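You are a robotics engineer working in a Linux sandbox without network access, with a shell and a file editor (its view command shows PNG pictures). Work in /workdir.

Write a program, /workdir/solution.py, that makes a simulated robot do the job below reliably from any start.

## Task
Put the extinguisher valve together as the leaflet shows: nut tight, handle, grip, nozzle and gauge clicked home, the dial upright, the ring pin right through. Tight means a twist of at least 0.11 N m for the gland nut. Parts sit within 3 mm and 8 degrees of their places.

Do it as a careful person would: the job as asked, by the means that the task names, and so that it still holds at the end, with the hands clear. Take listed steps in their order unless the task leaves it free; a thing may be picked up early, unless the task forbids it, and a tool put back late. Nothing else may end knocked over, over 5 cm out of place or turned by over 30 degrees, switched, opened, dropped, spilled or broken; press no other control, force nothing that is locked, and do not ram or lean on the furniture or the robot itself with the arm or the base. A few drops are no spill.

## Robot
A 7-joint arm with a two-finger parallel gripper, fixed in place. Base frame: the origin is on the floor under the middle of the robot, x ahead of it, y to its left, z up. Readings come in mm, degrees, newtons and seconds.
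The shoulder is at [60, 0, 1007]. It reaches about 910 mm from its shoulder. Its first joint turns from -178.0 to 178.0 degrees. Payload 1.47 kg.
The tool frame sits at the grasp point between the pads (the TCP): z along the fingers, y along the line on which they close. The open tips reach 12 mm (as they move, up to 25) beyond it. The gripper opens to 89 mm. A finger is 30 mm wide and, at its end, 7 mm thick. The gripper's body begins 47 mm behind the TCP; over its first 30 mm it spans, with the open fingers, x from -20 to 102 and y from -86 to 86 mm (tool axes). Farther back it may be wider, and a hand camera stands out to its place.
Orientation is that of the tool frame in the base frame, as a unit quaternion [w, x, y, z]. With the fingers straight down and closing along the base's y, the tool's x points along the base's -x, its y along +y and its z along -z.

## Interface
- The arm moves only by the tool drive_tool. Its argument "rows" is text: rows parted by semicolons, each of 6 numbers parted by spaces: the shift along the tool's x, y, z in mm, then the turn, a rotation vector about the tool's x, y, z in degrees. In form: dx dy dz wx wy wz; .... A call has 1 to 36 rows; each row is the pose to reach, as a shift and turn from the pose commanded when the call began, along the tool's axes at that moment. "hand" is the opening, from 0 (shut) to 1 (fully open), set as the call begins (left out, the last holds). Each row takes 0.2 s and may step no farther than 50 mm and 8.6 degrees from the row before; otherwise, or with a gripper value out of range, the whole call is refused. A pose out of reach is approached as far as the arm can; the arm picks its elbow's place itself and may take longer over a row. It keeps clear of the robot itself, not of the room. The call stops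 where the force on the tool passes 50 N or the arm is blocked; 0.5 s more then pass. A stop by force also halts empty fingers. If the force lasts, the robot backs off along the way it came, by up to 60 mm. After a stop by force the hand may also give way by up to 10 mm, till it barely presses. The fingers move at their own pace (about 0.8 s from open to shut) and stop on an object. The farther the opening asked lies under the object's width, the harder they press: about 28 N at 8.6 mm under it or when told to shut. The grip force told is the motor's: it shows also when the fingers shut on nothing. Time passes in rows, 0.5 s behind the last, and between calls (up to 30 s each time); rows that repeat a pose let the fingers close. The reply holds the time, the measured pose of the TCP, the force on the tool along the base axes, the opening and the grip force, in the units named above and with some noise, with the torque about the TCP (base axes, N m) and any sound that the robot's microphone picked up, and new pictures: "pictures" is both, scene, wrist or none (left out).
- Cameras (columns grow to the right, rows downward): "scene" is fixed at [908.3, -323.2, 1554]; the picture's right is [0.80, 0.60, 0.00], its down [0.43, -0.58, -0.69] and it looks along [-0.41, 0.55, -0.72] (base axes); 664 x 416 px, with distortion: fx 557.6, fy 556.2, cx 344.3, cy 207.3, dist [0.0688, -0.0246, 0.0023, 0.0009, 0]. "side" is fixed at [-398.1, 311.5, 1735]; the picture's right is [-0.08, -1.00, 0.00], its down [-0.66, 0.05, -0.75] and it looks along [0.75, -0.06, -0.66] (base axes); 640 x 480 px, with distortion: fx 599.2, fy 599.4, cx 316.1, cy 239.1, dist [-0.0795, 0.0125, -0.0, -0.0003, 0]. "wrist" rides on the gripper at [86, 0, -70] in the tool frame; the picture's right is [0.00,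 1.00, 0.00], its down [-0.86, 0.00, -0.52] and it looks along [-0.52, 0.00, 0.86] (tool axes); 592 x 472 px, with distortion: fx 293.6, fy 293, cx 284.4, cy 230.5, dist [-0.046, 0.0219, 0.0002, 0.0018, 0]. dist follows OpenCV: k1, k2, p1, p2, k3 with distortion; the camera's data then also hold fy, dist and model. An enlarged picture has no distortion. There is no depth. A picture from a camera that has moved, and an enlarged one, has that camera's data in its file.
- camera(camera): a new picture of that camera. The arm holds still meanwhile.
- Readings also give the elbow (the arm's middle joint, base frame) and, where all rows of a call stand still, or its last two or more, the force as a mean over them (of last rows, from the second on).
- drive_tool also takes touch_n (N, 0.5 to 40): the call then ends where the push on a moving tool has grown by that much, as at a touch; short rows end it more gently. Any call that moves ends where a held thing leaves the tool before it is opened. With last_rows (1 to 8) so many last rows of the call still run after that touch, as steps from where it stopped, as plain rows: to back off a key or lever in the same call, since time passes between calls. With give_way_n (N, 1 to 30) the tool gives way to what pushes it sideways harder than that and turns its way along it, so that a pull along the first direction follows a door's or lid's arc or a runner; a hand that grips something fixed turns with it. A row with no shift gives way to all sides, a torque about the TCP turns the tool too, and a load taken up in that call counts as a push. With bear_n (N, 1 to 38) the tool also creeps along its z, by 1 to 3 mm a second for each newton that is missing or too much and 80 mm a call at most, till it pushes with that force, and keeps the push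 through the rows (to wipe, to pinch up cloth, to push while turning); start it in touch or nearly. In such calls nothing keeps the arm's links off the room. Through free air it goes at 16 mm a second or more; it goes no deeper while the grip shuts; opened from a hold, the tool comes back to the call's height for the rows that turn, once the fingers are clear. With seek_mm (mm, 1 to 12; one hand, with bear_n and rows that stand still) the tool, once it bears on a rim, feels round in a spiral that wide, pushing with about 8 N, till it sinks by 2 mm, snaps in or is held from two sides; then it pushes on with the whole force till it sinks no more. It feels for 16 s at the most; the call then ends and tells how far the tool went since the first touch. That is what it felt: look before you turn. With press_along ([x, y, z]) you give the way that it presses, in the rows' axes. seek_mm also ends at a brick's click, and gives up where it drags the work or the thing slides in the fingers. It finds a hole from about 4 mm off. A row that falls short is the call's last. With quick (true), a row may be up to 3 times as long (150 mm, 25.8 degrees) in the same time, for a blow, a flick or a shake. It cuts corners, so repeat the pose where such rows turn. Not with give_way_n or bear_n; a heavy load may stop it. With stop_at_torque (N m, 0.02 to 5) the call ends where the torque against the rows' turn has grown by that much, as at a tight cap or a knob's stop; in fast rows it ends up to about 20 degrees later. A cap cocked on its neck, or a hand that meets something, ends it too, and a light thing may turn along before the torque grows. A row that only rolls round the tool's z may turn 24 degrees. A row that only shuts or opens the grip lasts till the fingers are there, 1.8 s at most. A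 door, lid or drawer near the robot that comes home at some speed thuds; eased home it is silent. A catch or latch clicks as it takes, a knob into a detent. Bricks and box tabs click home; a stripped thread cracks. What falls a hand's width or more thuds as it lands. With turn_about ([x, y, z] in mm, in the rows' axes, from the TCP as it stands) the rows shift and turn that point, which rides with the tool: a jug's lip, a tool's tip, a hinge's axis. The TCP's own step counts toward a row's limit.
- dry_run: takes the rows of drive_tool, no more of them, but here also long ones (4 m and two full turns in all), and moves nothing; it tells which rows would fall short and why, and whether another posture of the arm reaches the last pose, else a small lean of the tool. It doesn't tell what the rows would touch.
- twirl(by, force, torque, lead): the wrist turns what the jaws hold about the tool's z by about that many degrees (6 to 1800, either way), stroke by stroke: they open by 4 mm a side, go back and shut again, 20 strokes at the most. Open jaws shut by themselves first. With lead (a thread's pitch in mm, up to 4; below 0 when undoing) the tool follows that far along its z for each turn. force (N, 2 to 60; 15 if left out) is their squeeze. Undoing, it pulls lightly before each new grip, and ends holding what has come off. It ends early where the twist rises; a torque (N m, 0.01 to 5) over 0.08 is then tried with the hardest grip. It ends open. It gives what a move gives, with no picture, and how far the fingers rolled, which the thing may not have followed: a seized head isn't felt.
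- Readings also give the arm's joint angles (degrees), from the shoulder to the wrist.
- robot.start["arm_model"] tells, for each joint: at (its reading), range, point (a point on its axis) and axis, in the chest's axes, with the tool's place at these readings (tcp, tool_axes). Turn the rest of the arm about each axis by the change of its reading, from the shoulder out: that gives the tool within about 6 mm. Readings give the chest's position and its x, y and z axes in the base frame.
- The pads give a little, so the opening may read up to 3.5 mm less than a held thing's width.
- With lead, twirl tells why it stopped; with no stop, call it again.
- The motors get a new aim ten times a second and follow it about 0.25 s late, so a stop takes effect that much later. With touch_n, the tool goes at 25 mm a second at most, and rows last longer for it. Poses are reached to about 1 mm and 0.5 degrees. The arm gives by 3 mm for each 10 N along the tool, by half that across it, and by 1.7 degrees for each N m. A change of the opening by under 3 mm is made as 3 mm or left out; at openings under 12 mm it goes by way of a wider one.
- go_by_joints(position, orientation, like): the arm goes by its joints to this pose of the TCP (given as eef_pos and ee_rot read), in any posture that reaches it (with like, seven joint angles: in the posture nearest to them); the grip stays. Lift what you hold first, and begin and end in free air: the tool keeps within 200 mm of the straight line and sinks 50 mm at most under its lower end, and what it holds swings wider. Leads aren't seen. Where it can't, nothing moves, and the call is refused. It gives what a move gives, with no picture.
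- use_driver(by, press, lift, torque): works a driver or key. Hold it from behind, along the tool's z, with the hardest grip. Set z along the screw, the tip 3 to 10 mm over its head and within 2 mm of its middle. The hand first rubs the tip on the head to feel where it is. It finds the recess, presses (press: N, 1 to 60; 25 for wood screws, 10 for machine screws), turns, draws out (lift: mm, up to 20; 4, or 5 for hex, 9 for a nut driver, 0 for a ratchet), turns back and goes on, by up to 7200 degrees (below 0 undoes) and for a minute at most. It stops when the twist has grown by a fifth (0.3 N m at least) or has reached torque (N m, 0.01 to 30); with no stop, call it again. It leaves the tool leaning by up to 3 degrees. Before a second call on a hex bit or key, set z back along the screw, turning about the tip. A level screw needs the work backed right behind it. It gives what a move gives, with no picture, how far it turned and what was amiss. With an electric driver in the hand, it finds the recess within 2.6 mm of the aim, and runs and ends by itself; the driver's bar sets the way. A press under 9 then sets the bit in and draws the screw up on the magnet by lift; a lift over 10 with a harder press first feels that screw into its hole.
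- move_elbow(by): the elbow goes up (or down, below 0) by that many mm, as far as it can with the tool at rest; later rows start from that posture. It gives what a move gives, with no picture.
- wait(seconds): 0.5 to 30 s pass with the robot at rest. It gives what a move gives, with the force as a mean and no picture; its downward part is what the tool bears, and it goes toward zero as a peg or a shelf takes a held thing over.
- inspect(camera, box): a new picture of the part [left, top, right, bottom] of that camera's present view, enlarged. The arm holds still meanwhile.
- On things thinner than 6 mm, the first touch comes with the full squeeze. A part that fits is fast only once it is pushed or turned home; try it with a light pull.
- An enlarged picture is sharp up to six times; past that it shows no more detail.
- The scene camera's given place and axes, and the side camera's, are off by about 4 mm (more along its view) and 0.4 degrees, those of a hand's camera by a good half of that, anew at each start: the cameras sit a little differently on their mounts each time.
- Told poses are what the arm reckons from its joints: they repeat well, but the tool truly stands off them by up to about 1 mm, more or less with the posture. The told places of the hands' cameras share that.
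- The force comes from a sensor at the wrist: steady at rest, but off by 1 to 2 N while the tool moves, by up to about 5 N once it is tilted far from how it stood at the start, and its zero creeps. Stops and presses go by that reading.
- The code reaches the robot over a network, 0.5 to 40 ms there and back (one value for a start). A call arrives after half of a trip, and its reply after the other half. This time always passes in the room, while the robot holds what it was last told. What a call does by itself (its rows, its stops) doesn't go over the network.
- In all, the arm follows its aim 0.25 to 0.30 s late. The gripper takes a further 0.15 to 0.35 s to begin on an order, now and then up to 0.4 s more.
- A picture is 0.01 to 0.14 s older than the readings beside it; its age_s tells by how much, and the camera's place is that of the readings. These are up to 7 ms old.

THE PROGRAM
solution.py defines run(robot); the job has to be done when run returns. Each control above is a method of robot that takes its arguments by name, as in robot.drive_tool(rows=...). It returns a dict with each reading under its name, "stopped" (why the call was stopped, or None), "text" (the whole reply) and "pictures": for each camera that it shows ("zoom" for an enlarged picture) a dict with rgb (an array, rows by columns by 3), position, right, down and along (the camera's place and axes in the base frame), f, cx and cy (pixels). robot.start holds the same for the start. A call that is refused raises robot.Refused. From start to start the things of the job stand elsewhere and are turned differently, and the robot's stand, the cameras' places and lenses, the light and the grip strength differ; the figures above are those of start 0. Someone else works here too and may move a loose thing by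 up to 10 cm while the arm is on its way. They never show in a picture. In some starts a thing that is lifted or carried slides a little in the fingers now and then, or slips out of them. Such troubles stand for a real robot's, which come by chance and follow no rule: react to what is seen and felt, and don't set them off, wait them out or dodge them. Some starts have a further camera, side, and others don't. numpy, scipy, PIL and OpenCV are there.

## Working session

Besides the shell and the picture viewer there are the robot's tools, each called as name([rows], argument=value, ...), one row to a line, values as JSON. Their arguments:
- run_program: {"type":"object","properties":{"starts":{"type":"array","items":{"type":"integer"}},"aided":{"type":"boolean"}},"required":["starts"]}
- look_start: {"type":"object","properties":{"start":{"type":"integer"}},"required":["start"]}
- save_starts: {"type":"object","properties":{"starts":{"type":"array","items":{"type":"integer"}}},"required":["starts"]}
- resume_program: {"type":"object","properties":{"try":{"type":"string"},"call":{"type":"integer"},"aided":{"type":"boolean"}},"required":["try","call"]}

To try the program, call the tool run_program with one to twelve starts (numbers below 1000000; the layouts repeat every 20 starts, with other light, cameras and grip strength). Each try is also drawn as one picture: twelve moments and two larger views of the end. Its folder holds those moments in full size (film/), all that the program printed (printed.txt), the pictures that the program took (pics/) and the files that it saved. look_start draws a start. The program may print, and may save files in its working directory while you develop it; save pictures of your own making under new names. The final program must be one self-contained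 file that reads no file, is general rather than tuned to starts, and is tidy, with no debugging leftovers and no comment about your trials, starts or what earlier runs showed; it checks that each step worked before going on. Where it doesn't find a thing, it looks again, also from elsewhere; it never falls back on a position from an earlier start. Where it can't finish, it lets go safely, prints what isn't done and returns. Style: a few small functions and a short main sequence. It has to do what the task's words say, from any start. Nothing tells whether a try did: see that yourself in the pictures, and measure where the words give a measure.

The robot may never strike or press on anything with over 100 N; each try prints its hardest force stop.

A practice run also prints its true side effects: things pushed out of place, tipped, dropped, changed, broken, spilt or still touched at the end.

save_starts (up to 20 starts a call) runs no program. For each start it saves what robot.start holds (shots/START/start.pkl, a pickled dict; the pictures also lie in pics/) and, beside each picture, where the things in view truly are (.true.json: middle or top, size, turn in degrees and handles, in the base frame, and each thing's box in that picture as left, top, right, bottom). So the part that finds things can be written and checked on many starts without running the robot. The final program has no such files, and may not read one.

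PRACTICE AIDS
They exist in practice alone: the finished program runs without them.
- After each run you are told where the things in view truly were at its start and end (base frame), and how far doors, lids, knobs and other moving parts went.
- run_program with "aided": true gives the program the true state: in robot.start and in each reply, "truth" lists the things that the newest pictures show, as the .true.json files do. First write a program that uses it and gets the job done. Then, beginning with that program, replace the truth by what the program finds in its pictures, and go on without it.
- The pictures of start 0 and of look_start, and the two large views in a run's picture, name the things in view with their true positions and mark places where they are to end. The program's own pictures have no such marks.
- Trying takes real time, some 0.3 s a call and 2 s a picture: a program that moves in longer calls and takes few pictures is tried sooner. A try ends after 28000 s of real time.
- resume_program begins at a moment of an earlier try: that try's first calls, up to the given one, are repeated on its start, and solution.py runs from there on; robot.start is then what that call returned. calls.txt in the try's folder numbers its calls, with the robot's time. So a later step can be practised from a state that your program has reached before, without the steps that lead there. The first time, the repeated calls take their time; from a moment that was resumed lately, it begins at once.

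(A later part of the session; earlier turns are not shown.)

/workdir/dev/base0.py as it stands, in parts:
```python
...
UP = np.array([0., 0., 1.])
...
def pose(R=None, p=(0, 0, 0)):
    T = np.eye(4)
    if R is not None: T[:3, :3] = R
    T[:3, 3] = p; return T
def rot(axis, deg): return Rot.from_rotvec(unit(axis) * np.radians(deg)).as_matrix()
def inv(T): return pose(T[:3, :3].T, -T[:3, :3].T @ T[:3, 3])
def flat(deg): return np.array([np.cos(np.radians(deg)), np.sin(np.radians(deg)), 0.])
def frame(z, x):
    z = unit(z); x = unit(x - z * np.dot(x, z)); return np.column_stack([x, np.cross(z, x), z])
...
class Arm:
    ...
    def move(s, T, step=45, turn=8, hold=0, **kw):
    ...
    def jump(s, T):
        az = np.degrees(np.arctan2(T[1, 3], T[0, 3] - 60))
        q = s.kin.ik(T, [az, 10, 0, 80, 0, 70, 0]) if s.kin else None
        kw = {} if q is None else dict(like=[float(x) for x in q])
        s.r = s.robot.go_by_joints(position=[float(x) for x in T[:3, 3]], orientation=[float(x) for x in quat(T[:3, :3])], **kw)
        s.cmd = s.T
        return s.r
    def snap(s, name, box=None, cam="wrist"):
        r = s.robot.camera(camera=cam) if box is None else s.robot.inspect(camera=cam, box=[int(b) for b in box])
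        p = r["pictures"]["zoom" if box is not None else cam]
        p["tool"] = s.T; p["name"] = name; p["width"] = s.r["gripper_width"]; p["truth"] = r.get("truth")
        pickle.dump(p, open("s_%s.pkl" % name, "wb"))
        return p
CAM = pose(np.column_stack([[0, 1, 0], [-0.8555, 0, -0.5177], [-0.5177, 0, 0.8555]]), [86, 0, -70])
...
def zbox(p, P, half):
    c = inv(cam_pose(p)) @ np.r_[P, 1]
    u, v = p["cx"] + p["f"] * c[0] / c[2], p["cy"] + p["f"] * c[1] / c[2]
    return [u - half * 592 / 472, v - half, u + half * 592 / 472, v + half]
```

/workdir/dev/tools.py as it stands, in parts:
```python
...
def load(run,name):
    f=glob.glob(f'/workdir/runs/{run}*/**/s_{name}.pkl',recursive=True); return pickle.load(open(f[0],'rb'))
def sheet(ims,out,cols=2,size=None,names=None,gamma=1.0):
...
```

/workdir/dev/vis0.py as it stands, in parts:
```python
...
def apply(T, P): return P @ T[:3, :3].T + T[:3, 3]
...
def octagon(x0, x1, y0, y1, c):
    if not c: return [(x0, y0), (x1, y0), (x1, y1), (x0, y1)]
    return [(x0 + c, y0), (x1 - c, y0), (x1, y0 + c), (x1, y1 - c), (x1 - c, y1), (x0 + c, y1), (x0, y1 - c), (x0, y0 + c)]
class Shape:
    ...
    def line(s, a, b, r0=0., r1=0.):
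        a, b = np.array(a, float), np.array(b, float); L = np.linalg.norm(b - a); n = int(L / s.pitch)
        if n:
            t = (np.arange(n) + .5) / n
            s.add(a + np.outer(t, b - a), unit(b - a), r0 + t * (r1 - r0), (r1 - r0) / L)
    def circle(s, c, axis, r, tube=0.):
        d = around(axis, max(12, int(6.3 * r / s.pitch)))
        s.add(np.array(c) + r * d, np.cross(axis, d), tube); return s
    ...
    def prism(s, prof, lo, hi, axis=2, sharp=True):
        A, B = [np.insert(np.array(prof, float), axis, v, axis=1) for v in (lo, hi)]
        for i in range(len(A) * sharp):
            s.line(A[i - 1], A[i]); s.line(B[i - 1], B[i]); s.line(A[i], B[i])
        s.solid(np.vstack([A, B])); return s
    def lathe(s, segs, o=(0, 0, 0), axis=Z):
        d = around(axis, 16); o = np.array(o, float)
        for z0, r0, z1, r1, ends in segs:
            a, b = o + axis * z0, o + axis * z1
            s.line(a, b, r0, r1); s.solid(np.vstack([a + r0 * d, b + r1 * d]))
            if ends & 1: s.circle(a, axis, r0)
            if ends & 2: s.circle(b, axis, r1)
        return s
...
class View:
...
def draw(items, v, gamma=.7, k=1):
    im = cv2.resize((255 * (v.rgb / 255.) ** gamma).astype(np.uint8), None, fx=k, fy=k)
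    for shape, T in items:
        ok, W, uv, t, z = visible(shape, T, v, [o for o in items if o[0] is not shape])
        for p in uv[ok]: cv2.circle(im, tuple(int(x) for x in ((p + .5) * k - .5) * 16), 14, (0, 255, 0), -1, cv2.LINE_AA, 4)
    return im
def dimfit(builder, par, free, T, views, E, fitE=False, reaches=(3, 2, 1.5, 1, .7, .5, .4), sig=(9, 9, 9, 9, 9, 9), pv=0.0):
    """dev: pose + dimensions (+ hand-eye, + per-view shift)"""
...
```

View /workdir/v/b.png

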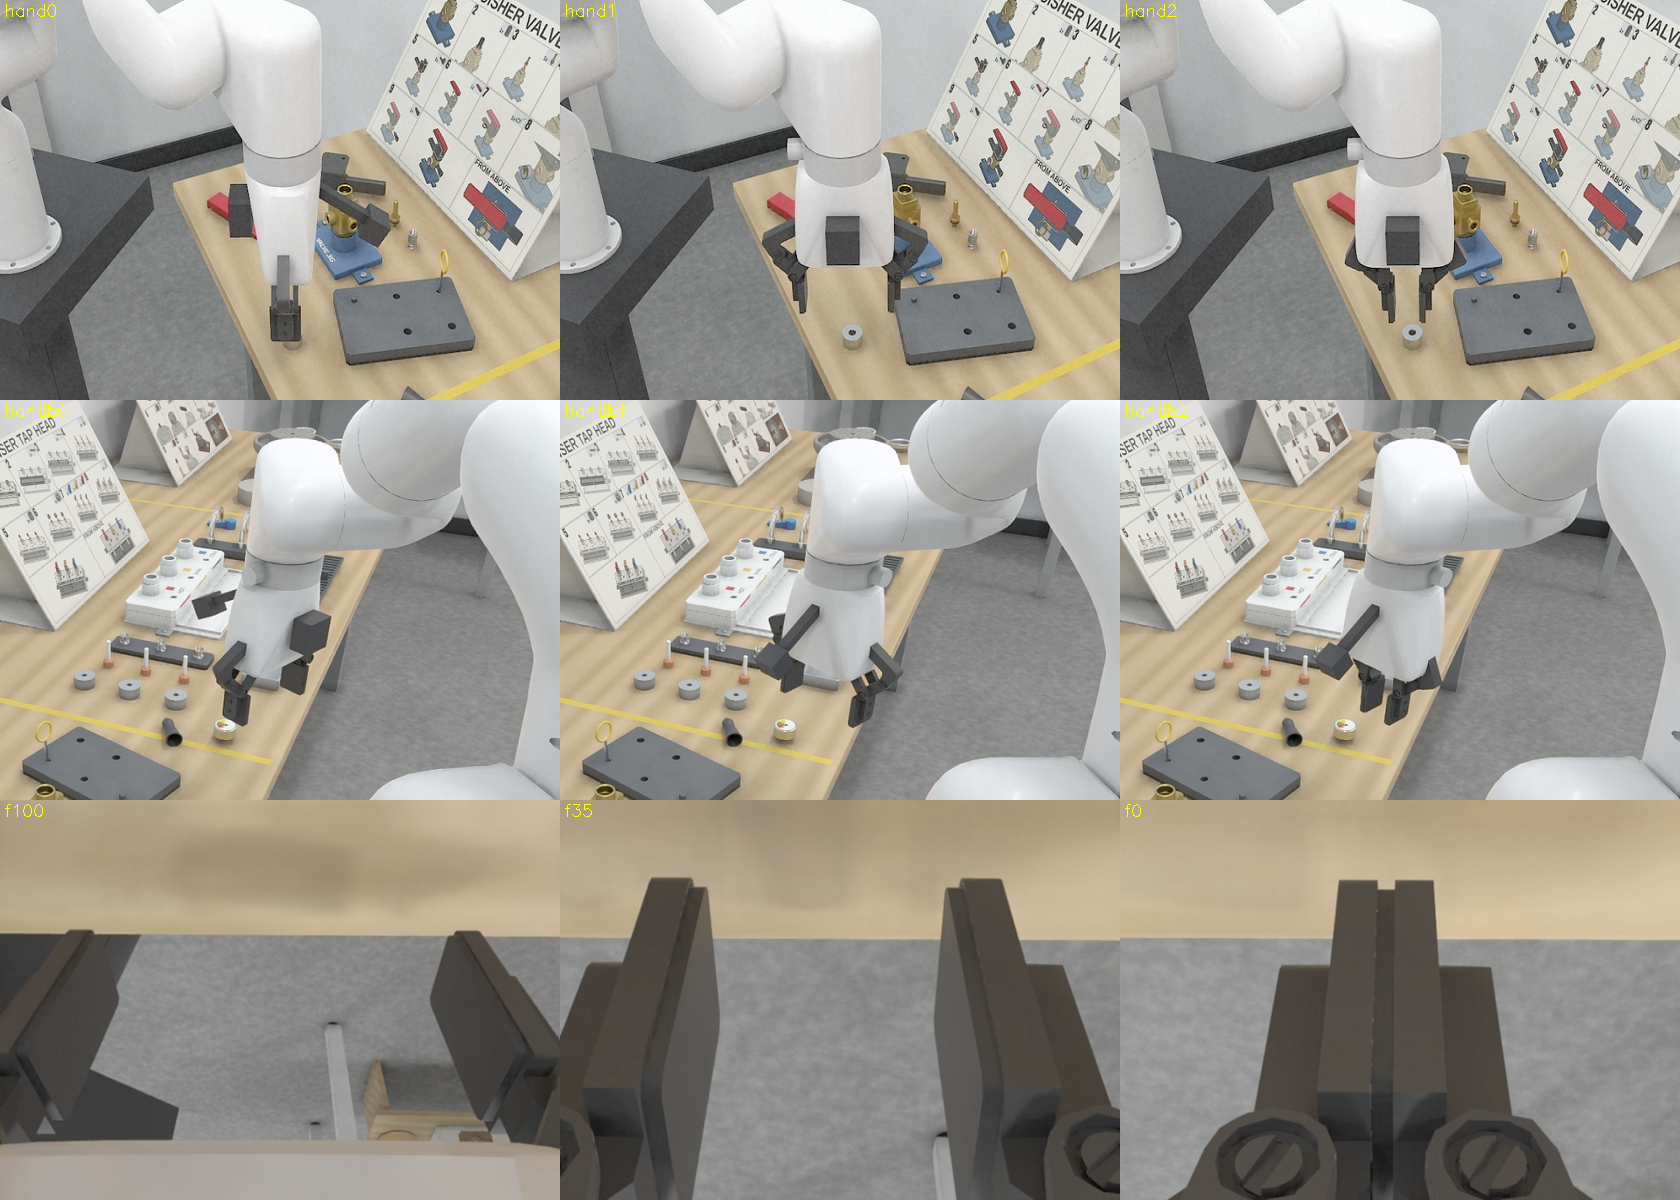

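```bash
cd /workdir; cat > dev/m3.py <<'EOF'
import sys; sys.path.insert(0,'dev')
from tools import *
from vis0 import *
import inspect
dflt=lambda f:{k:v.default for k,v in inspect.signature(f).parameters.items()}
def body(jx=49.3,jy=39.4,jz=11,cr=19.1,cz=36,bx=20,by=18,bc=3,bz0=45,bz1=77,sx=15,sy=14,sc=2,sz=86.5,tx=13.5,ty=12.5,tz=88,nr=10.7,nz=98.5,ni=8.3,pr=9.4,pz=60.5,py=27.5,px=29.6,pi=4.6,ex=71.4,ey=12,ez=4):
    S=Shape()
    S.prism(octagon(-jx,jx,-jy,jy,0),0,jz).prism(octagon(-ex,ex,-ey,ey,0),0,ez)
    S.lathe([(jz,cr,cz,cr,2),(cz,15,bz0,15,0),(tz,nr,nz,nr,2)]).circle((0,0,nz),Z,ni)
    S.prism(octagon(-bx,bx,-by,by,bc),bz0,bz1).prism(octagon(-sx,sx,-sy,sy,sc),bz1-1,sz).prism(octagon(-tx,tx,-ty,ty,1.6),sz-1,tz)
    S.lathe([(by-1,pr,py,pr,2)],(0,0,pz),-Y).circle((0,-py,pz),Y,pi)
    S.lathe([(bx-1,pr,px,pr,2)],(0,0,pz),X).circle((px,0,pz),X,pi)
    return S
if __name__=='__main__':
    V=[View(load('004','b%dz'%i)) for i in range(5)]+[View(load('006','c%d'%i)) for i in range(10)]
    par,T,E=pickle.load(open('dev/body.pkl','rb'));par=dflt(body); T[2,3]=750
    par,T,E=dimfit(body,par,list(par),T,V,E,True,reaches=(2,1.5,1.5,1,1,.7,.5,.5),sig=(9,9,9,.01,.01,9),pv=.3)
    pickle.dump((par,T,E),open('dev/body2.pkl','wb'))
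    sheet([draw([(body(**par),T)],V[i]) for i in (5,13,14)],'v/a.png',cols=3)
EOF
time python3 dev/m3.py
```

```text
rms [0.072, 0.08, 0.056, 0.105, 0.051, 0.042, 0.097, 0.045, 0.103, 0.042, 0.099, 0.067, 0.093, 0.074, 0.063] E [ 1.31  0.74 -4.45] [-0.06  0.21 -0.23] shift [-0.    0.    0.01  0.22 -0.68  0.02 -0.01 -0.12 -0.   -0.02 -0.13 -0.67  0.42 -0.03 -0.48  0.01  0.04 -0.08 -0.01  0.23 -0.62 -0.13  0.02 -0.64  0.23  0.32
 -0.78  0.04  0.02  0.1   0.3  -0.05 -0.04  0.02  0.07 -0.34 -0.02  0.32 -0.68 -0.18  0.    0.06 -0.22 -0.04  0.05]
pose [545.13 141.8  750.28] [-45.09  -0.05  -0.11]
{'jx': 49.62, 'jy': 39.69, 'jz': 9.54, 'cr': 18.94, 'cz': 34.95, 'bx': 20.03, 'by': 18.06, 'bc': 3.02, 'bz0': 44.84, 'bz1': 76.84, 'sx': 14.83, 'sy': 13.97, 'sc': 0.76, 'sz': 88.02, 'tx': 14.14, 'ty': 12.87, 'tz': 87.93, 'nr': 10.84, 'nz': 98.18, 'ni': 8.33, 'pr': 9.46, 'pz': 59.98, 'py': 27.63, 'px': 29.75, 'pi': 4.82, 'ex': 71.85, 'ey': 11.87, 'ez': 3.53}
real	0m33.532s
user	0m42.043s
sys	0m0.554s
```

View /workdir/v/a.png

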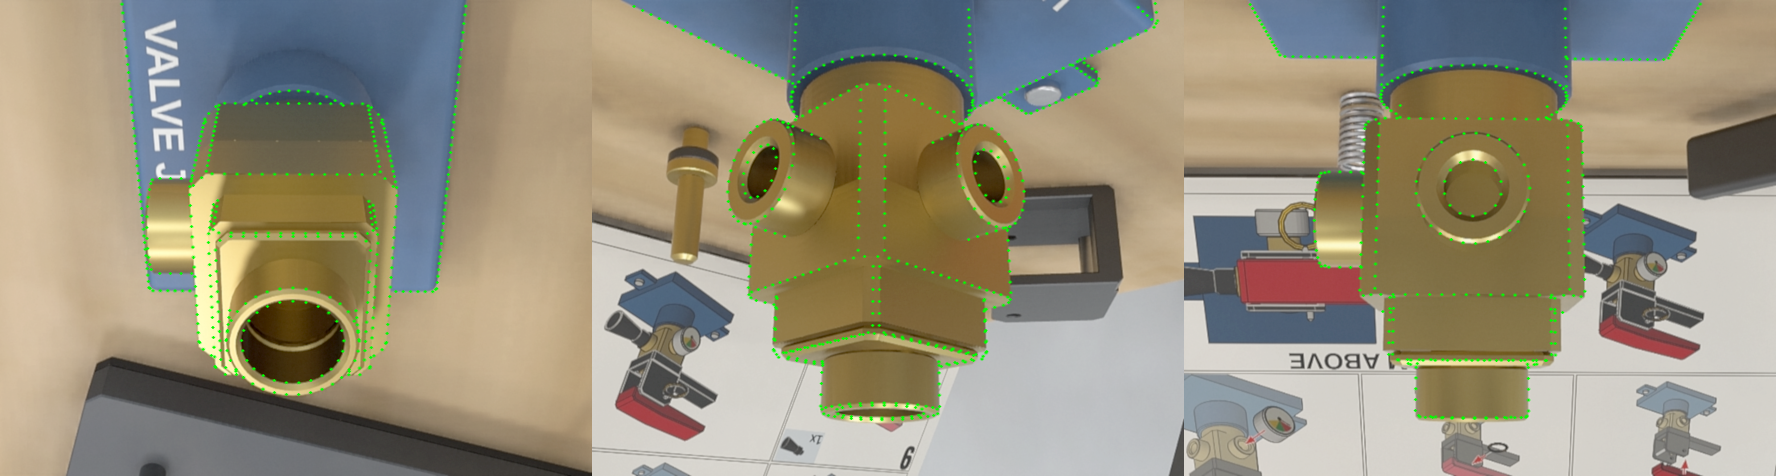

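```bash
cd /workdir; cat > dev/m4.py <<'EOF'
import sys; sys.path.insert(0,'dev')
from tools import *
from vis0 import *
from m3 import dflt
_,TB,E=pickle.load(open('dev/body2.pkl','rb'))
def handle(x0=-20,x1=24,cy=18.5,ch=12,y1=19,y0=16,top=54,c=5.5,lx=-90,ly=11,l0=1,l1=10,hx=-11,hz=43,hr=3,rx=18,rz=46,rr=3,ix=15.3,iy=14.3,c0=-19):
    S=Shape()
    S.prism(octagon(x0,x1,-cy,cy,1.5),0,ch).prism(octagon(lx,x0,l0,l1,0),-ly,ly,1)
    for k in (1,-1):
        S.prism([(c0,ch),(x1,ch),(x1,top-c),(x1-c,top),(c0+c,top),(c0,top-c)],k*y0,k*y1,1).circle((hx,k*y1,hz),Y,hr)
    S.lathe([(-y0,rr,y0,rr,0)],(rx,0,rz),Y)
    q=octagon(-ix,ix,-iy,iy,0)
    for i in range(4): S.line((*q[i-1],0),(*q[i],0))
    return S
def grip(x1=9,x0=-107,w=14,h=16,c=3.5,xk=-38,h0=9,c2=3,n=4.5,nh=3.5,h1=12.5,h2=6):
    S=Shape()
    S.prism([(x0,0),(x1,0),(x1,h1),(x1-c,h),(xk,h),(x0+c2,h0),(x0,h2)],-w,w,1)
    for k in (1,-1): S.line((-n,k*w,nh),(n,k*w,nh));S.line((-n,k*w,0),(-n,k*w,nh));S.line((n,k*w,0),(n,k*w,nh))
    return S
def nozzle(r0=4.5,z1=9,r1=8,z2=20,z3=22,r2=7,r3=11.5,L=55,ri=10,r00=3.5):
    return Shape(1.03).lathe([(0,r00,1,r0,1),(1,r0,z1,r0,0),(z1,r1,z2,r1,3),(z2,r1,z3,r2,0),(z3,r2,L,r3,2)]).circle((0,0,L),Z,ri)
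def gauge(r0=4.5,z1=11,r1=15,z2=23.5,r2=13.5,L=25):
    return Shape(1.03).lathe([(0,r0,z1,r0,1),(z1,r1,z2,r1,3),(z2,r1,L,r2,2)])
def nut(r=13,h=16,ri=4.3,m=11):
    return Shape(1.03).lathe([(0,r,h,r,3)]).circle((0,0,h),Z,ri).circle((0,0,m),Z,r)
def stem(r0=4,z1=8,z2=11,z3=14,r1=8,r2=4,z4=43,r3=2.8):
    return Shape(1.03).lathe([(0,r0,z1,r0,1),(z1,r1,z2,r1,3),(z2,r1,z3,r1,2),(z3,r2,z4,r2,2),(z4,r2,44,r3,2)])
def spring(r=6.8,h=23.5,ri=5.4,z0=.5):
    return Shape(1.03).lathe([(z0,r,h,r,3)]).circle((0,0,h),Z,ri)
def pin(R=14,t=1.6,r=1.8,L=59.5):
    return Shape(1.03).lathe([(0,r,L-R-t,r,1)]).circle((0,0,L),Y,R,t)
def holder(a=55,b=85,c=5,h=18,r=5,x1=-20,y1=-30,x2=25,y2=0,x3=-20,y3=0,x4=25,y4=60,x5=-25,y5=60,r5=3):
    S=Shape().prism(octagon(-a,a,-b,b,c),0,h)
    return S
A=lambda *n:[View(load('004',x+'z')) for x in n];B=lambda *n:[View(load('005',x+'z')) for x in n]
pl=(9,9,.01,.01,.01,9);up=(9,9,.01,.01,.01,.01)
jobs=dict(
 handle=(handle,pose(frame(flat(97),flat(187)),np.array([516,294,769])+flat(187)*33-flat(97)*27),A('h0','h1','h2','h3'),pl,['x0','ix']),
 grip=(grip,pose(rot(Z,158),np.array([363,154,750])+flat(158)*49),A('g0','g1','g2')+B('g3','g4'),pl,[]),
 nozzle=(nozzle,pose(frame(rot(flat(-79),-4)@flat(-79+90)*-1,UP),np.array([719,-86,759])+flat(11)*27.5),B('z0','z1','z2'),(9,9,9,9,9,9),['L']),
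 gauge=(gauge,pose(None,[683,-148,750]),B('ga0','ga1','ga2'),up,[]),
 nut=(nut,pose(None,[533,-40,750]),B('n0','n1'),up,[]),
 stem=(stem,pose(None,[606,221,750]),B('s0','s1')+A('h2','h3'),up,[]),
 spring=(spring,pose(None,[642,187,750]),B('s0','s1')+A('h2','b0'),up,[]),
 pin=(pin,pose(rot(Z,-62),[702,92,753]),B('p0','k1')+A('b2'),(9,9,1,5,5,9),['L']),
 holder=(holder,pose(rot(Z,-62),[661,36,750]),B('k0','k1')+A('b2'),pl,['r','x1','y1','x2','y2','x3','y3','x4','y4','x5','y5','r5']))
if __name__=='__main__':
  ims=[]
  for n in sys.argv[1:]:
    f,T,V,sig,fix=jobs[n];print('==',n);par=dflt(f);fix=[] if n=='handle' else fix
    par,T,_=dimfit(f,par,[],T,V,E,sig=sig,reaches=(4,3,2))
    par,T,_=dimfit(f,par,[k for k in par if k not in fix],T,V,E,sig=sig,reaches=(3,2,2,1.5,1,1,.7,.5),pv=.3)
    ims+=[draw([(f(**par),T)],v) for v in V[:4 if n=='handle' else 2 if n!='grip' else 5][-(4 if n=='handle' else 2):]]
  sheet(ims,'v/a.png',cols=4,size=(480,383))
EOF
time python3 dev/m4.py handle grip nozzle gauge stem pin holder nut spring
```

```text
== handle
rms [0.434, 0.669, 0.439, 0.57] E [ 1.31  0.74 -4.45] [-0.07  0.2  -0.23] shift 
pose [486.58 262.52 768.64] [-173.83   -0.48   91.02]
{}
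rms [0.094, 0.099, 0.116, 0.126] E [ 1.31  0.74 -4.45] [-0.06  0.21 -0.23] shift [ 0.28  0.22 -0.02 -0.01 -0.01 -0.09 -0.04 -0.03  0.07  0.03  0.01 -0.29]
pose [486.32 262.52 768.67] [-173.16   -0.32   90.93]
{'x0': -20.68, 'x1': 25.4, 'cy': 18.09, 'ch': 11.77, 'y1': 18.21, 'y0': 18.2, 'top': 54.34, 'c': 3.99, 'lx': -88.68, 'ly': 9.04, 'l0': 0.52, 'l1': 10.1, 'hx': -11.76, 'hz': 42.33, 'hr': 2.9, 'rx': 15.34, 'rz': 45.21, 'rr': 3.0, 'ix': 16.56, 'iy': 14.87, 'c0': -20.77}
== grip
rms [0.224, 0.569, 0.279, 0.172, 0.123] E [ 1.31  0.74 -4.45] [-0.06  0.2  -0.23] shift 
pose [316.84 172.15 749.72] [157.68   0.26  -0.41]
{}
rms [0.051, 0.09, 0.098, 0.03, 0.047] E [ 1.31  0.74 -4.45] [-0.07  0.21 -0.23] shift [-0.4   0.27 -1.83  1.49  1.83  0.98 -0.01 -0.11  0.29  0.03  0.02 -1.55 -0.01 -0.71 -0.43]
pose [316.65 172.29 749.73] [157.65   0.    -0.38]
{'x1': 8.56, 'x0': -106.97, 'w': 13.72, 'h': 15.76, 'c': 3.84, 'xk': -39.04, 'h0': 9.36, 'c2': 2.33, 'n': 3.51, 'nh': 3.04, 'h1': 11.72, 'h2': 4.71}
== nozzle
rms [0.726, 0.674, 0.806] E [ 1.31  0.74 -4.45] [-0.07  0.21 -0.23] shift 
pose [745.74 -83.73 759.59] [ 95.13 -26.32 -88.23]
{}
rms [0.155, 0.128, 0.125] E [ 1.31  0.74 -4.45] [-0.06  0.21 -0.23] shift [-0.04  2.57  0.02  0.03  0.01 -0.02  1.67 -0.01 -4.42]
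pose [746.42 -86.1  756.2 ] [-95.47  70.21  89.58]
{'r0': 0.03, 'z1': 8.55, 'r1': 9.18, 'z2': 20.86, 'z3': 23.25, 'r2': 7.8, 'r3': 10.51, 'ri': 10.44, 'r00': 3.62}
== gauge
rms [0.844, 0.215, 0.172] E [ 1.31  0.74 -4.45] [-0.06  0.21 -0.23] shift 
pose [ 682.02 -148.24  749.36] [0.   0.43 0.11]
{}
rms [0.018, 0.05, 0.046] E [ 1.31  0.74 -4.45] [-0.06  0.21 -0.23] shift [-0.01 -0.03 -0.02  0.02  0.05 -0.61 -0.01 -0.43 -0.4 ]
pose [ 682.22 -148.37  749.39] [0.   0.4  0.19]
{'r0': 4.47, 'z1': 9.65, 'r1': 15.06, 'z2': 22.96, 'r2': 13.85, 'L': 24.28}
== stem
rms [0.39, 0.263, 0.331, 0.302] E [ 1.31  0.74 -4.45] [-0.06  0.21 -0.23] shift 
pose [604.95 220.35 750.93] [0.   0.02 0.02]
{}
rms [0.109, 0.053, 0.087, 0.068] E [ 1.31  0.74 -4.45] [-0.06  0.21 -0.23] shift [ 0.03 -0.16  4.04 -0.02  0.61 -0.03  0.01  0.    0.3  -0.24  0.02 -0.03]
pose [604.77 220.3  750.9 ] [0.   0.05 0.03]
{'r0': 3.88, 'z1': 8.68, 'z2': 11.75, 'z3': 15.45, 'r1': 7.72, 'r2': 3.93, 'z4': 41.68, 'r3': 2.86}
== pin
rms [0.525, 0.442, 0.387] E [ 1.31  0.74 -4.45] [-0.06  0.21 -0.23] shift 
pose [700.25  90.23 751.3 ] [-59.26  -0.33  -3.26]
{}
rms [0.072, 0.127, 0.127] E [ 1.31  0.74 -4.45] [-0.06  0.21 -0.23] shift [ 0.58 -0.03 -0.03  0.    0.03  0.07 -0.01  0.   -0.01]
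pose [699.94  89.46 752.68] [-62.42  -1.58  -3.4 ]
{'R': 12.77, 't': 1.53, 'r': 1.89}
== holder
rms [0.237, 0.245, 0.14] E [ 1.31  0.74 -4.45] [-0.06  0.21 -0.23] shift 
pose [660.3   34.84 749.22] [-62.33  -0.01  -0.03]
{}
rms [0.081, 0.051, 0.069] E [ 1.31  0.74 -4.45] [-0.06  0.21 -0.23] shift [ 0.06 -0.39 -0.5  -0.01 -0.   -0.04 -0.04  0.02 -0.35]
pose [660.53  34.75 749.25] [-62.39  -0.07  -0.09]
{'a': 55.02, 'b': 85.01, 'c': 4.0, 'h': 17.47}
== nut
rms [0.43, 0.245] E [ 1.31  0.74 -4.45] [-0.07  0.21 -0.23] shift 
pose [531.63 -41.06 748.71] [-0.    0.   -0.05]
{}
rms [0.053, 0.073] E [ 1.31  0.74 -4.45] [-0.06  0.21 -0.23] shift [-0.03 -0.01  0.04  0.03  0.01 -0.05]
pose [531.65 -40.88 748.7 ] [-0.    0.01 -0.08]
{'r': 13.31, 'h': 15.95, 'ri': 4.92, 'm': 10.67}
== spring
rms [0.445, 0.378, 0.418, 0.289] E [ 1.31  0.74 -4.45] [-0.07  0.2  -0.23] shift 
pose [641.41 185.27 749.3 ] [ 0.   -0.04  0.1 ]
{}
rms [0.213, 0.134, 0.152, 0.144] E [ 1.31  0.74 -4.45] [-0.06  0.21 -0.23] shift [-0.92  1.42  0.01  0.05 -0.04  1.23  0.01 -0.01 -0.04 -0.06  0.05  0.01]
pose [641.19 185.57 749.3 ] [-0.   -0.06  0.06]
{'r': 6.98, 'h': 23.22, 'ri': 6.83, 'z0': 2.08}
real	0m13.648s
user	0m24.938s
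sys	0m0.474s
```

View /workdir/v/a.png

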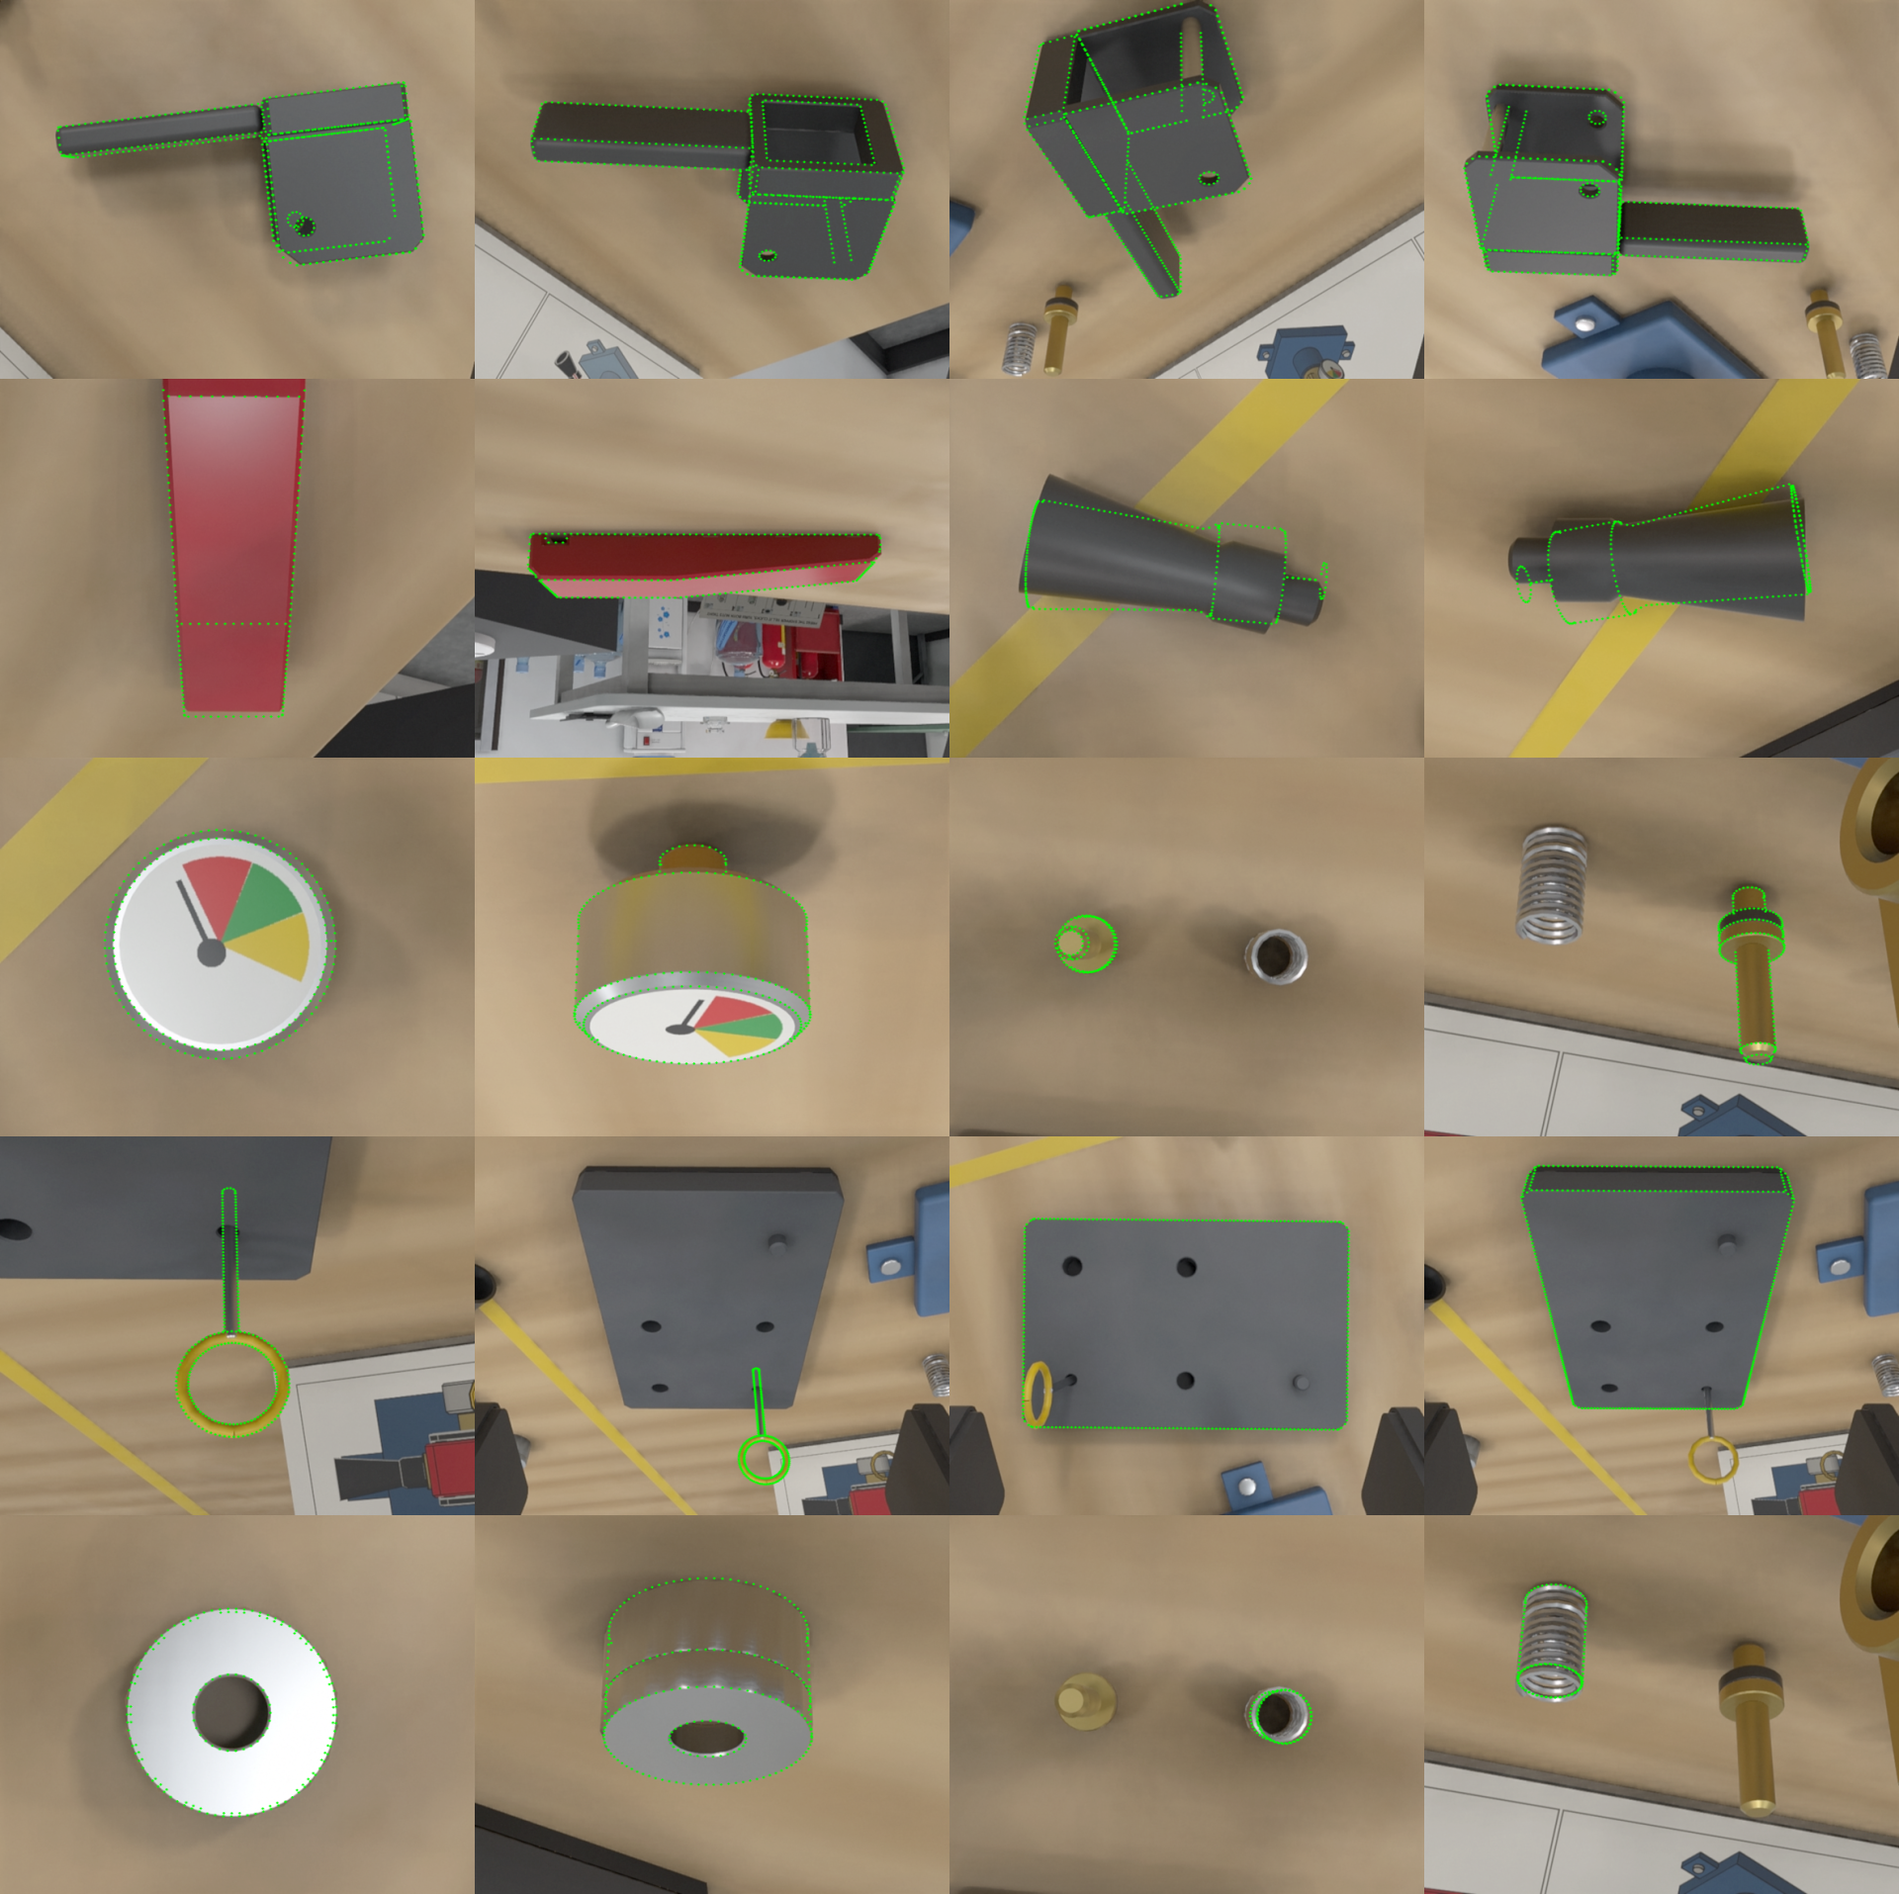

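```bash
cd /workdir; cat > dev/m5.py <<'EOF'
from m4 import *
def handle(x0=-20.7,x1=25.4,cy=18,ch=11.8,y1=18.8,top=54.3,c=5,lx=-88.7,ly=9.5,l0=1,l1=10,hx=-11.8,hz=42.3,hr=3,rx=18,rz=44,rr=3,ix0=-16.5,ix1=15,iy=14.8,c0=-20.7,c1=25.4):
    S=Shape(); y0=y1-3
    S.prism(octagon(x0,x1,-cy,cy,1.5),0,ch).prism(octagon(lx,x0,l0,l1,0),-ly,ly,1)
    for k in (1,-1):
        S.prism([(c0,ch),(c1,ch),(c1,top-c),(c1-c,top),(c0+c,top),(c0,top-c)],k*y0,k*y1,1).circle((hx,k*y1,hz),Y,hr)
    S.lathe([(-y0,rr,y0,rr,0)],(rx,0,rz),Y)
    q=octagon(ix0,ix1,-iy,iy,0)
    for i in range(4): S.line((*q[i-1],0),(*q[i],0))
    return S
V=A('h0','h1','h2','h3');T=pose(frame(flat(96.84),flat(186.84)),[486.32,262.52,768.67])
h2,h3=load('004','h2z'),load('004','h3z')
def PL(v,u,w,ax,val):
    v.T=v.told@E;o=apply(inv(T),v.T[:3,3]);d=T[:3,:3].T@v.T[:3,:3]@np.r_[(np.array([u,w])-v.c)/v.f,1];print(o+d*(val-o[ax])/d[ax])
PL(V[2],301,30,1,-16);PL(V[3],95,136,1,-16)
par=dflt(handle);par.update(rx=20,rz=43)
par,T,_=dimfit(handle,par,list(par),T,V,E,sig=pl,reaches=(1.5,1.5,1,1,.7,.5),pv=.3)
ims=[draw([(handle(**par),T)],v,.5) for v in V[1:]]
V=B('z0','z1','z2');T=pose(frame(rot(flat(-79),0)@flat(-79+90+0)*-1,UP),[719,-86,759])
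for v in V: v.T=v.told@E
def onp(v,u,w,z):
    o=v.T[:3,3];d=v.T[:3,:3]@np.r_[(np.array([u,w])-v.c)/v.f,1];return o+d*(z-o[2])/d[2]
k=592/480
a=onp(V[0],(1335-960)*k,(611-383)*k,757);b=onp(V[0],(1045-960)*k,(540-383)*k,761);print(a,b)
T=pose(frame(b-a,UP),a);par=dflt(nozzle)
par,T,_=dimfit(nozzle,par,[],T,V,E,reaches=(3,2,1.5))
par,T,_=dimfit(nozzle,par,list(par),T,V,E,reaches=(1.5,1,1,.7,.5),pv=.3);print(T)
ims+=[draw([(nozzle(**par),T)],V[0],.5)]
sheet(ims,'v/a.png',cols=4,size=(480,383))
T=pose(rot(Z,-62.39),[660.53,34.75,749.25]);v=B('k0')[0]
for u,w in [(1084,1280),(1199,1281),(1083,1395),(1198,1396)]: PL(v,(u-960)*k,(w-1149)*k,2,17.5)
PL(v,(1316-960)*k,(1398-1149)*k,2,24.5)
EOF
python3 dev/m5.py
```

```text
[ 19.76 -16.    46.35]
[ 20.78 -16.    46.  ]
rms [0.106, 0.113, 0.105, 0.134] E [ 1.31  0.74 -4.45] [-0.06  0.21 -0.23] shift [ 0.18 -0.   -0.45 -0.01  0.03  0.09 -0.02 -0.02  0.36 -0.   -0.51 -0.73]
pose [486.03 262.62 768.69] [-173.26   -0.17   90.61]
{'x0': -20.89, 'x1': 24.7, 'cy': 18.4, 'ch': 11.32, 'y1': 18.34, 'top': 54.07, 'c': 5.99, 'lx': -88.84, 'ly': 9.12, 'l0': 0.47, 'l1': 9.99, 'hx': -11.88, 'hz': 42.06, 'hr': 3.06, 'rx': 20.89, 'rz': 42.98, 'rr': 2.66, 'ix0': -16.82, 'ix1': 16.33, 'iy': 14.98, 'c0': -20.91, 'c1': 25.06}
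[745.86 -92.94 757.  ] [692.   -79.96 761.  ]
rms [0.227, 0.113, 0.13] E [ 1.31  0.74 -4.45] [-0.06  0.21 -0.23] shift 
pose [745.05 -93.49 756.49] [ 54.4  -79.22 -68.24]
{}
rms [0.065, 0.034, 0.036] E [ 1.31  0.74 -4.45] [-0.06  0.21 -0.23] shift [-0.33  0.06  0.03  0.02 -0.01 -0.02 -0.   -0.03 -0.54]
pose [745.15 -93.43 756.15] [ 64.64 -69.27 -78.13]
{'r0': 4.38, 'z1': 9.01, 'r1': 7.94, 'z2': 18.98, 'z3': 20.79, 'r2': 6.77, 'r3': 11.51, 'L': 55.21, 'ri': 9.74, 'r00': 3.17}
[[  0.15   0.21  -0.97 745.15]
 [  0.32   0.92   0.25 -93.43]
 [  0.94  -0.35   0.07 756.15]
 [  0.     0.     0.     1.  ]]
[30.27 60.04 17.5 ]
[30.31  0.28 17.5 ]
[-29.49  60.    17.5 ]
[-29.49   0.25  17.5 ]
[-29.25 -59.55  24.5 ]
```

View /workdir/v/a.png

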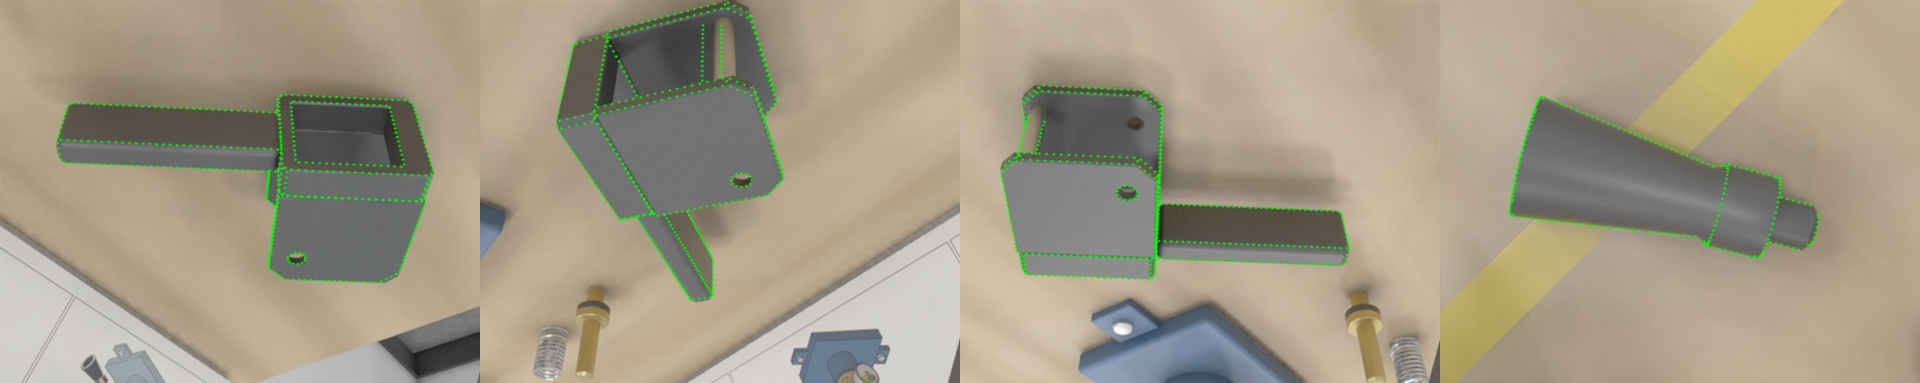

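```bash
cd /workdir
cat > dev/ex.py <<'EOF'
def tip(w): return -29.6 + np.sqrt(55**2 - (w / 2 - 8.8)**2)
BODY = pose(rot(UP, -45.09), [545.13, 141.8, 750.3]); X, Y, Z = np.eye(3)
def sh(T, v): return pose(T[:3, :3], T[:3, 3] + v)
def back(T, d): return sh(T, -d * T[:3, 2])
def extra(r):
    t = [l for l in r["text"].split("\n") if not l.split(":")[0] in ("time_s", "eef_pos", "ee_rot", "force", "torque", "gripper_width", "grip_force", "joint angles", "elbow", "chest position", "chest axes", "joints allow a turn about the tool's z of")]
    return [x[:150] for x in t]
def say(a, tag):
    r = a.r; print(tag, apply1(inv(BODY), r["eef_pos"]), "F", BODY[:3, :3].T @ r["force"], "M", BODY[:3, :3].T @ r["torque"], "w", r["gripper_width"], r["grip_force"], extra(r))
def apply1(T, p): return T[:3, :3] @ p + T[:3, 3]
def over(a, T, z=960):
    a.move(sh(a.cmd, UP * max(0, z - a.cmd[2, 3]))); a.jump(sh(T, UP * max(0, z - T[2, 3])))
def pick(a, T, w, app=50):
    over(a, back(T, app)); a.move(back(T, app), hand=w / 89); a.move(back(T, 10)); a.move(T, step=4, hold=2)
    a.move(T, hand=0); say(a, "grip"); a.move(sh(T, UP * 30), step=10)
def truth(a, name, cam="scene"):
    r = a.robot.camera(camera=cam)
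    for t in r["truth"]:
        if name in t["name"]: print("  truth", t["name"], apply1(inv(BODY), t["centre"]), t["yaw"] + 45, t["tilt"], np.array(t["foot_top_z"]) - 750)
def pics(a, name, P, half=14):
    p = a.robot.start["pictures"]["scene"] if "scene" in a.robot.start["pictures"] else None
    if not hasattr(a, "sc"): a.sc = a.snap("tmp", cam="scene")
    a.snap(name + "s", zbox(a.sc, P, 36), cam="scene")
    w = dict(zip(("right", "down", "along", "position"), (a.T @ CAM)[:3].T), f=293.6, cx=284.4, cy=230.5)
    a.snap(name + "w", zbox(w, P, 90))
EOF
cat > dev/e4.py <<'EOF'
def run(robot):
    a = Arm(robot); D = frame(-UP, flat(135)); N = BODY[:3, 3] + UP * 99
    pick(a, pose(D, [641.3, 185.4, 750 + 24 - 7 + 25.3]), 30)
    T = pose(D, N + UP * (17 + 25.3 + 3)); over(a, T); a.move(T, hold=2); pics(a, "a", N)
    a.move(pose(D, N + UP * (25.3 + 1.5)), step=2, touch_n=3); say(a, "spring in")
    a.move(a.cmd, hand=.3, hold=2); a.move(back(a.cmd, 50)); pics(a, "b", N); truth(a, "spring")
    D2 = frame(-UP, flat(45))
    pick(a, pose(D2, [604.8, 220.3, 750 + 44 - 14 + 25]), 26)
    T = pose(D, N + UP * (30 + 25 + 3)); over(a, T); a.move(T, hold=2); pics(a, "c", N)
    a.move(pose(D, N + UP * (25 + 1.5)), step=2, touch_n=2); say(a, "stem in")
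    a.move(a.cmd, hand=.3, hold=2); a.move(back(a.cmd, 50)); pics(a, "d", N); truth(a, "stem")
    pick(a, pose(D2, [531.65, -40.9, 750 + 4 + 25.3]), 42)
    T = pose(D, N + UP * (4 + 25.3 + 32)); over(a, T); a.move(T, hold=2); pics(a, "e", N + UP * 20)
    a.move(pose(D, N + UP * (4 + 25.3 - 12)), step=2, touch_n=3); say(a, "nut on")
    for i in range(4):
        a.move(back(a.cmd, -1), hold=2); say(a, "  +1")
        if a.r["force"][2] > 10: break
    pics(a, "f", N); truth(a, "")
EOF
cat dev/base0.py dev/ex.py dev/e4.py > solution.py
```

```text
(no output)
```

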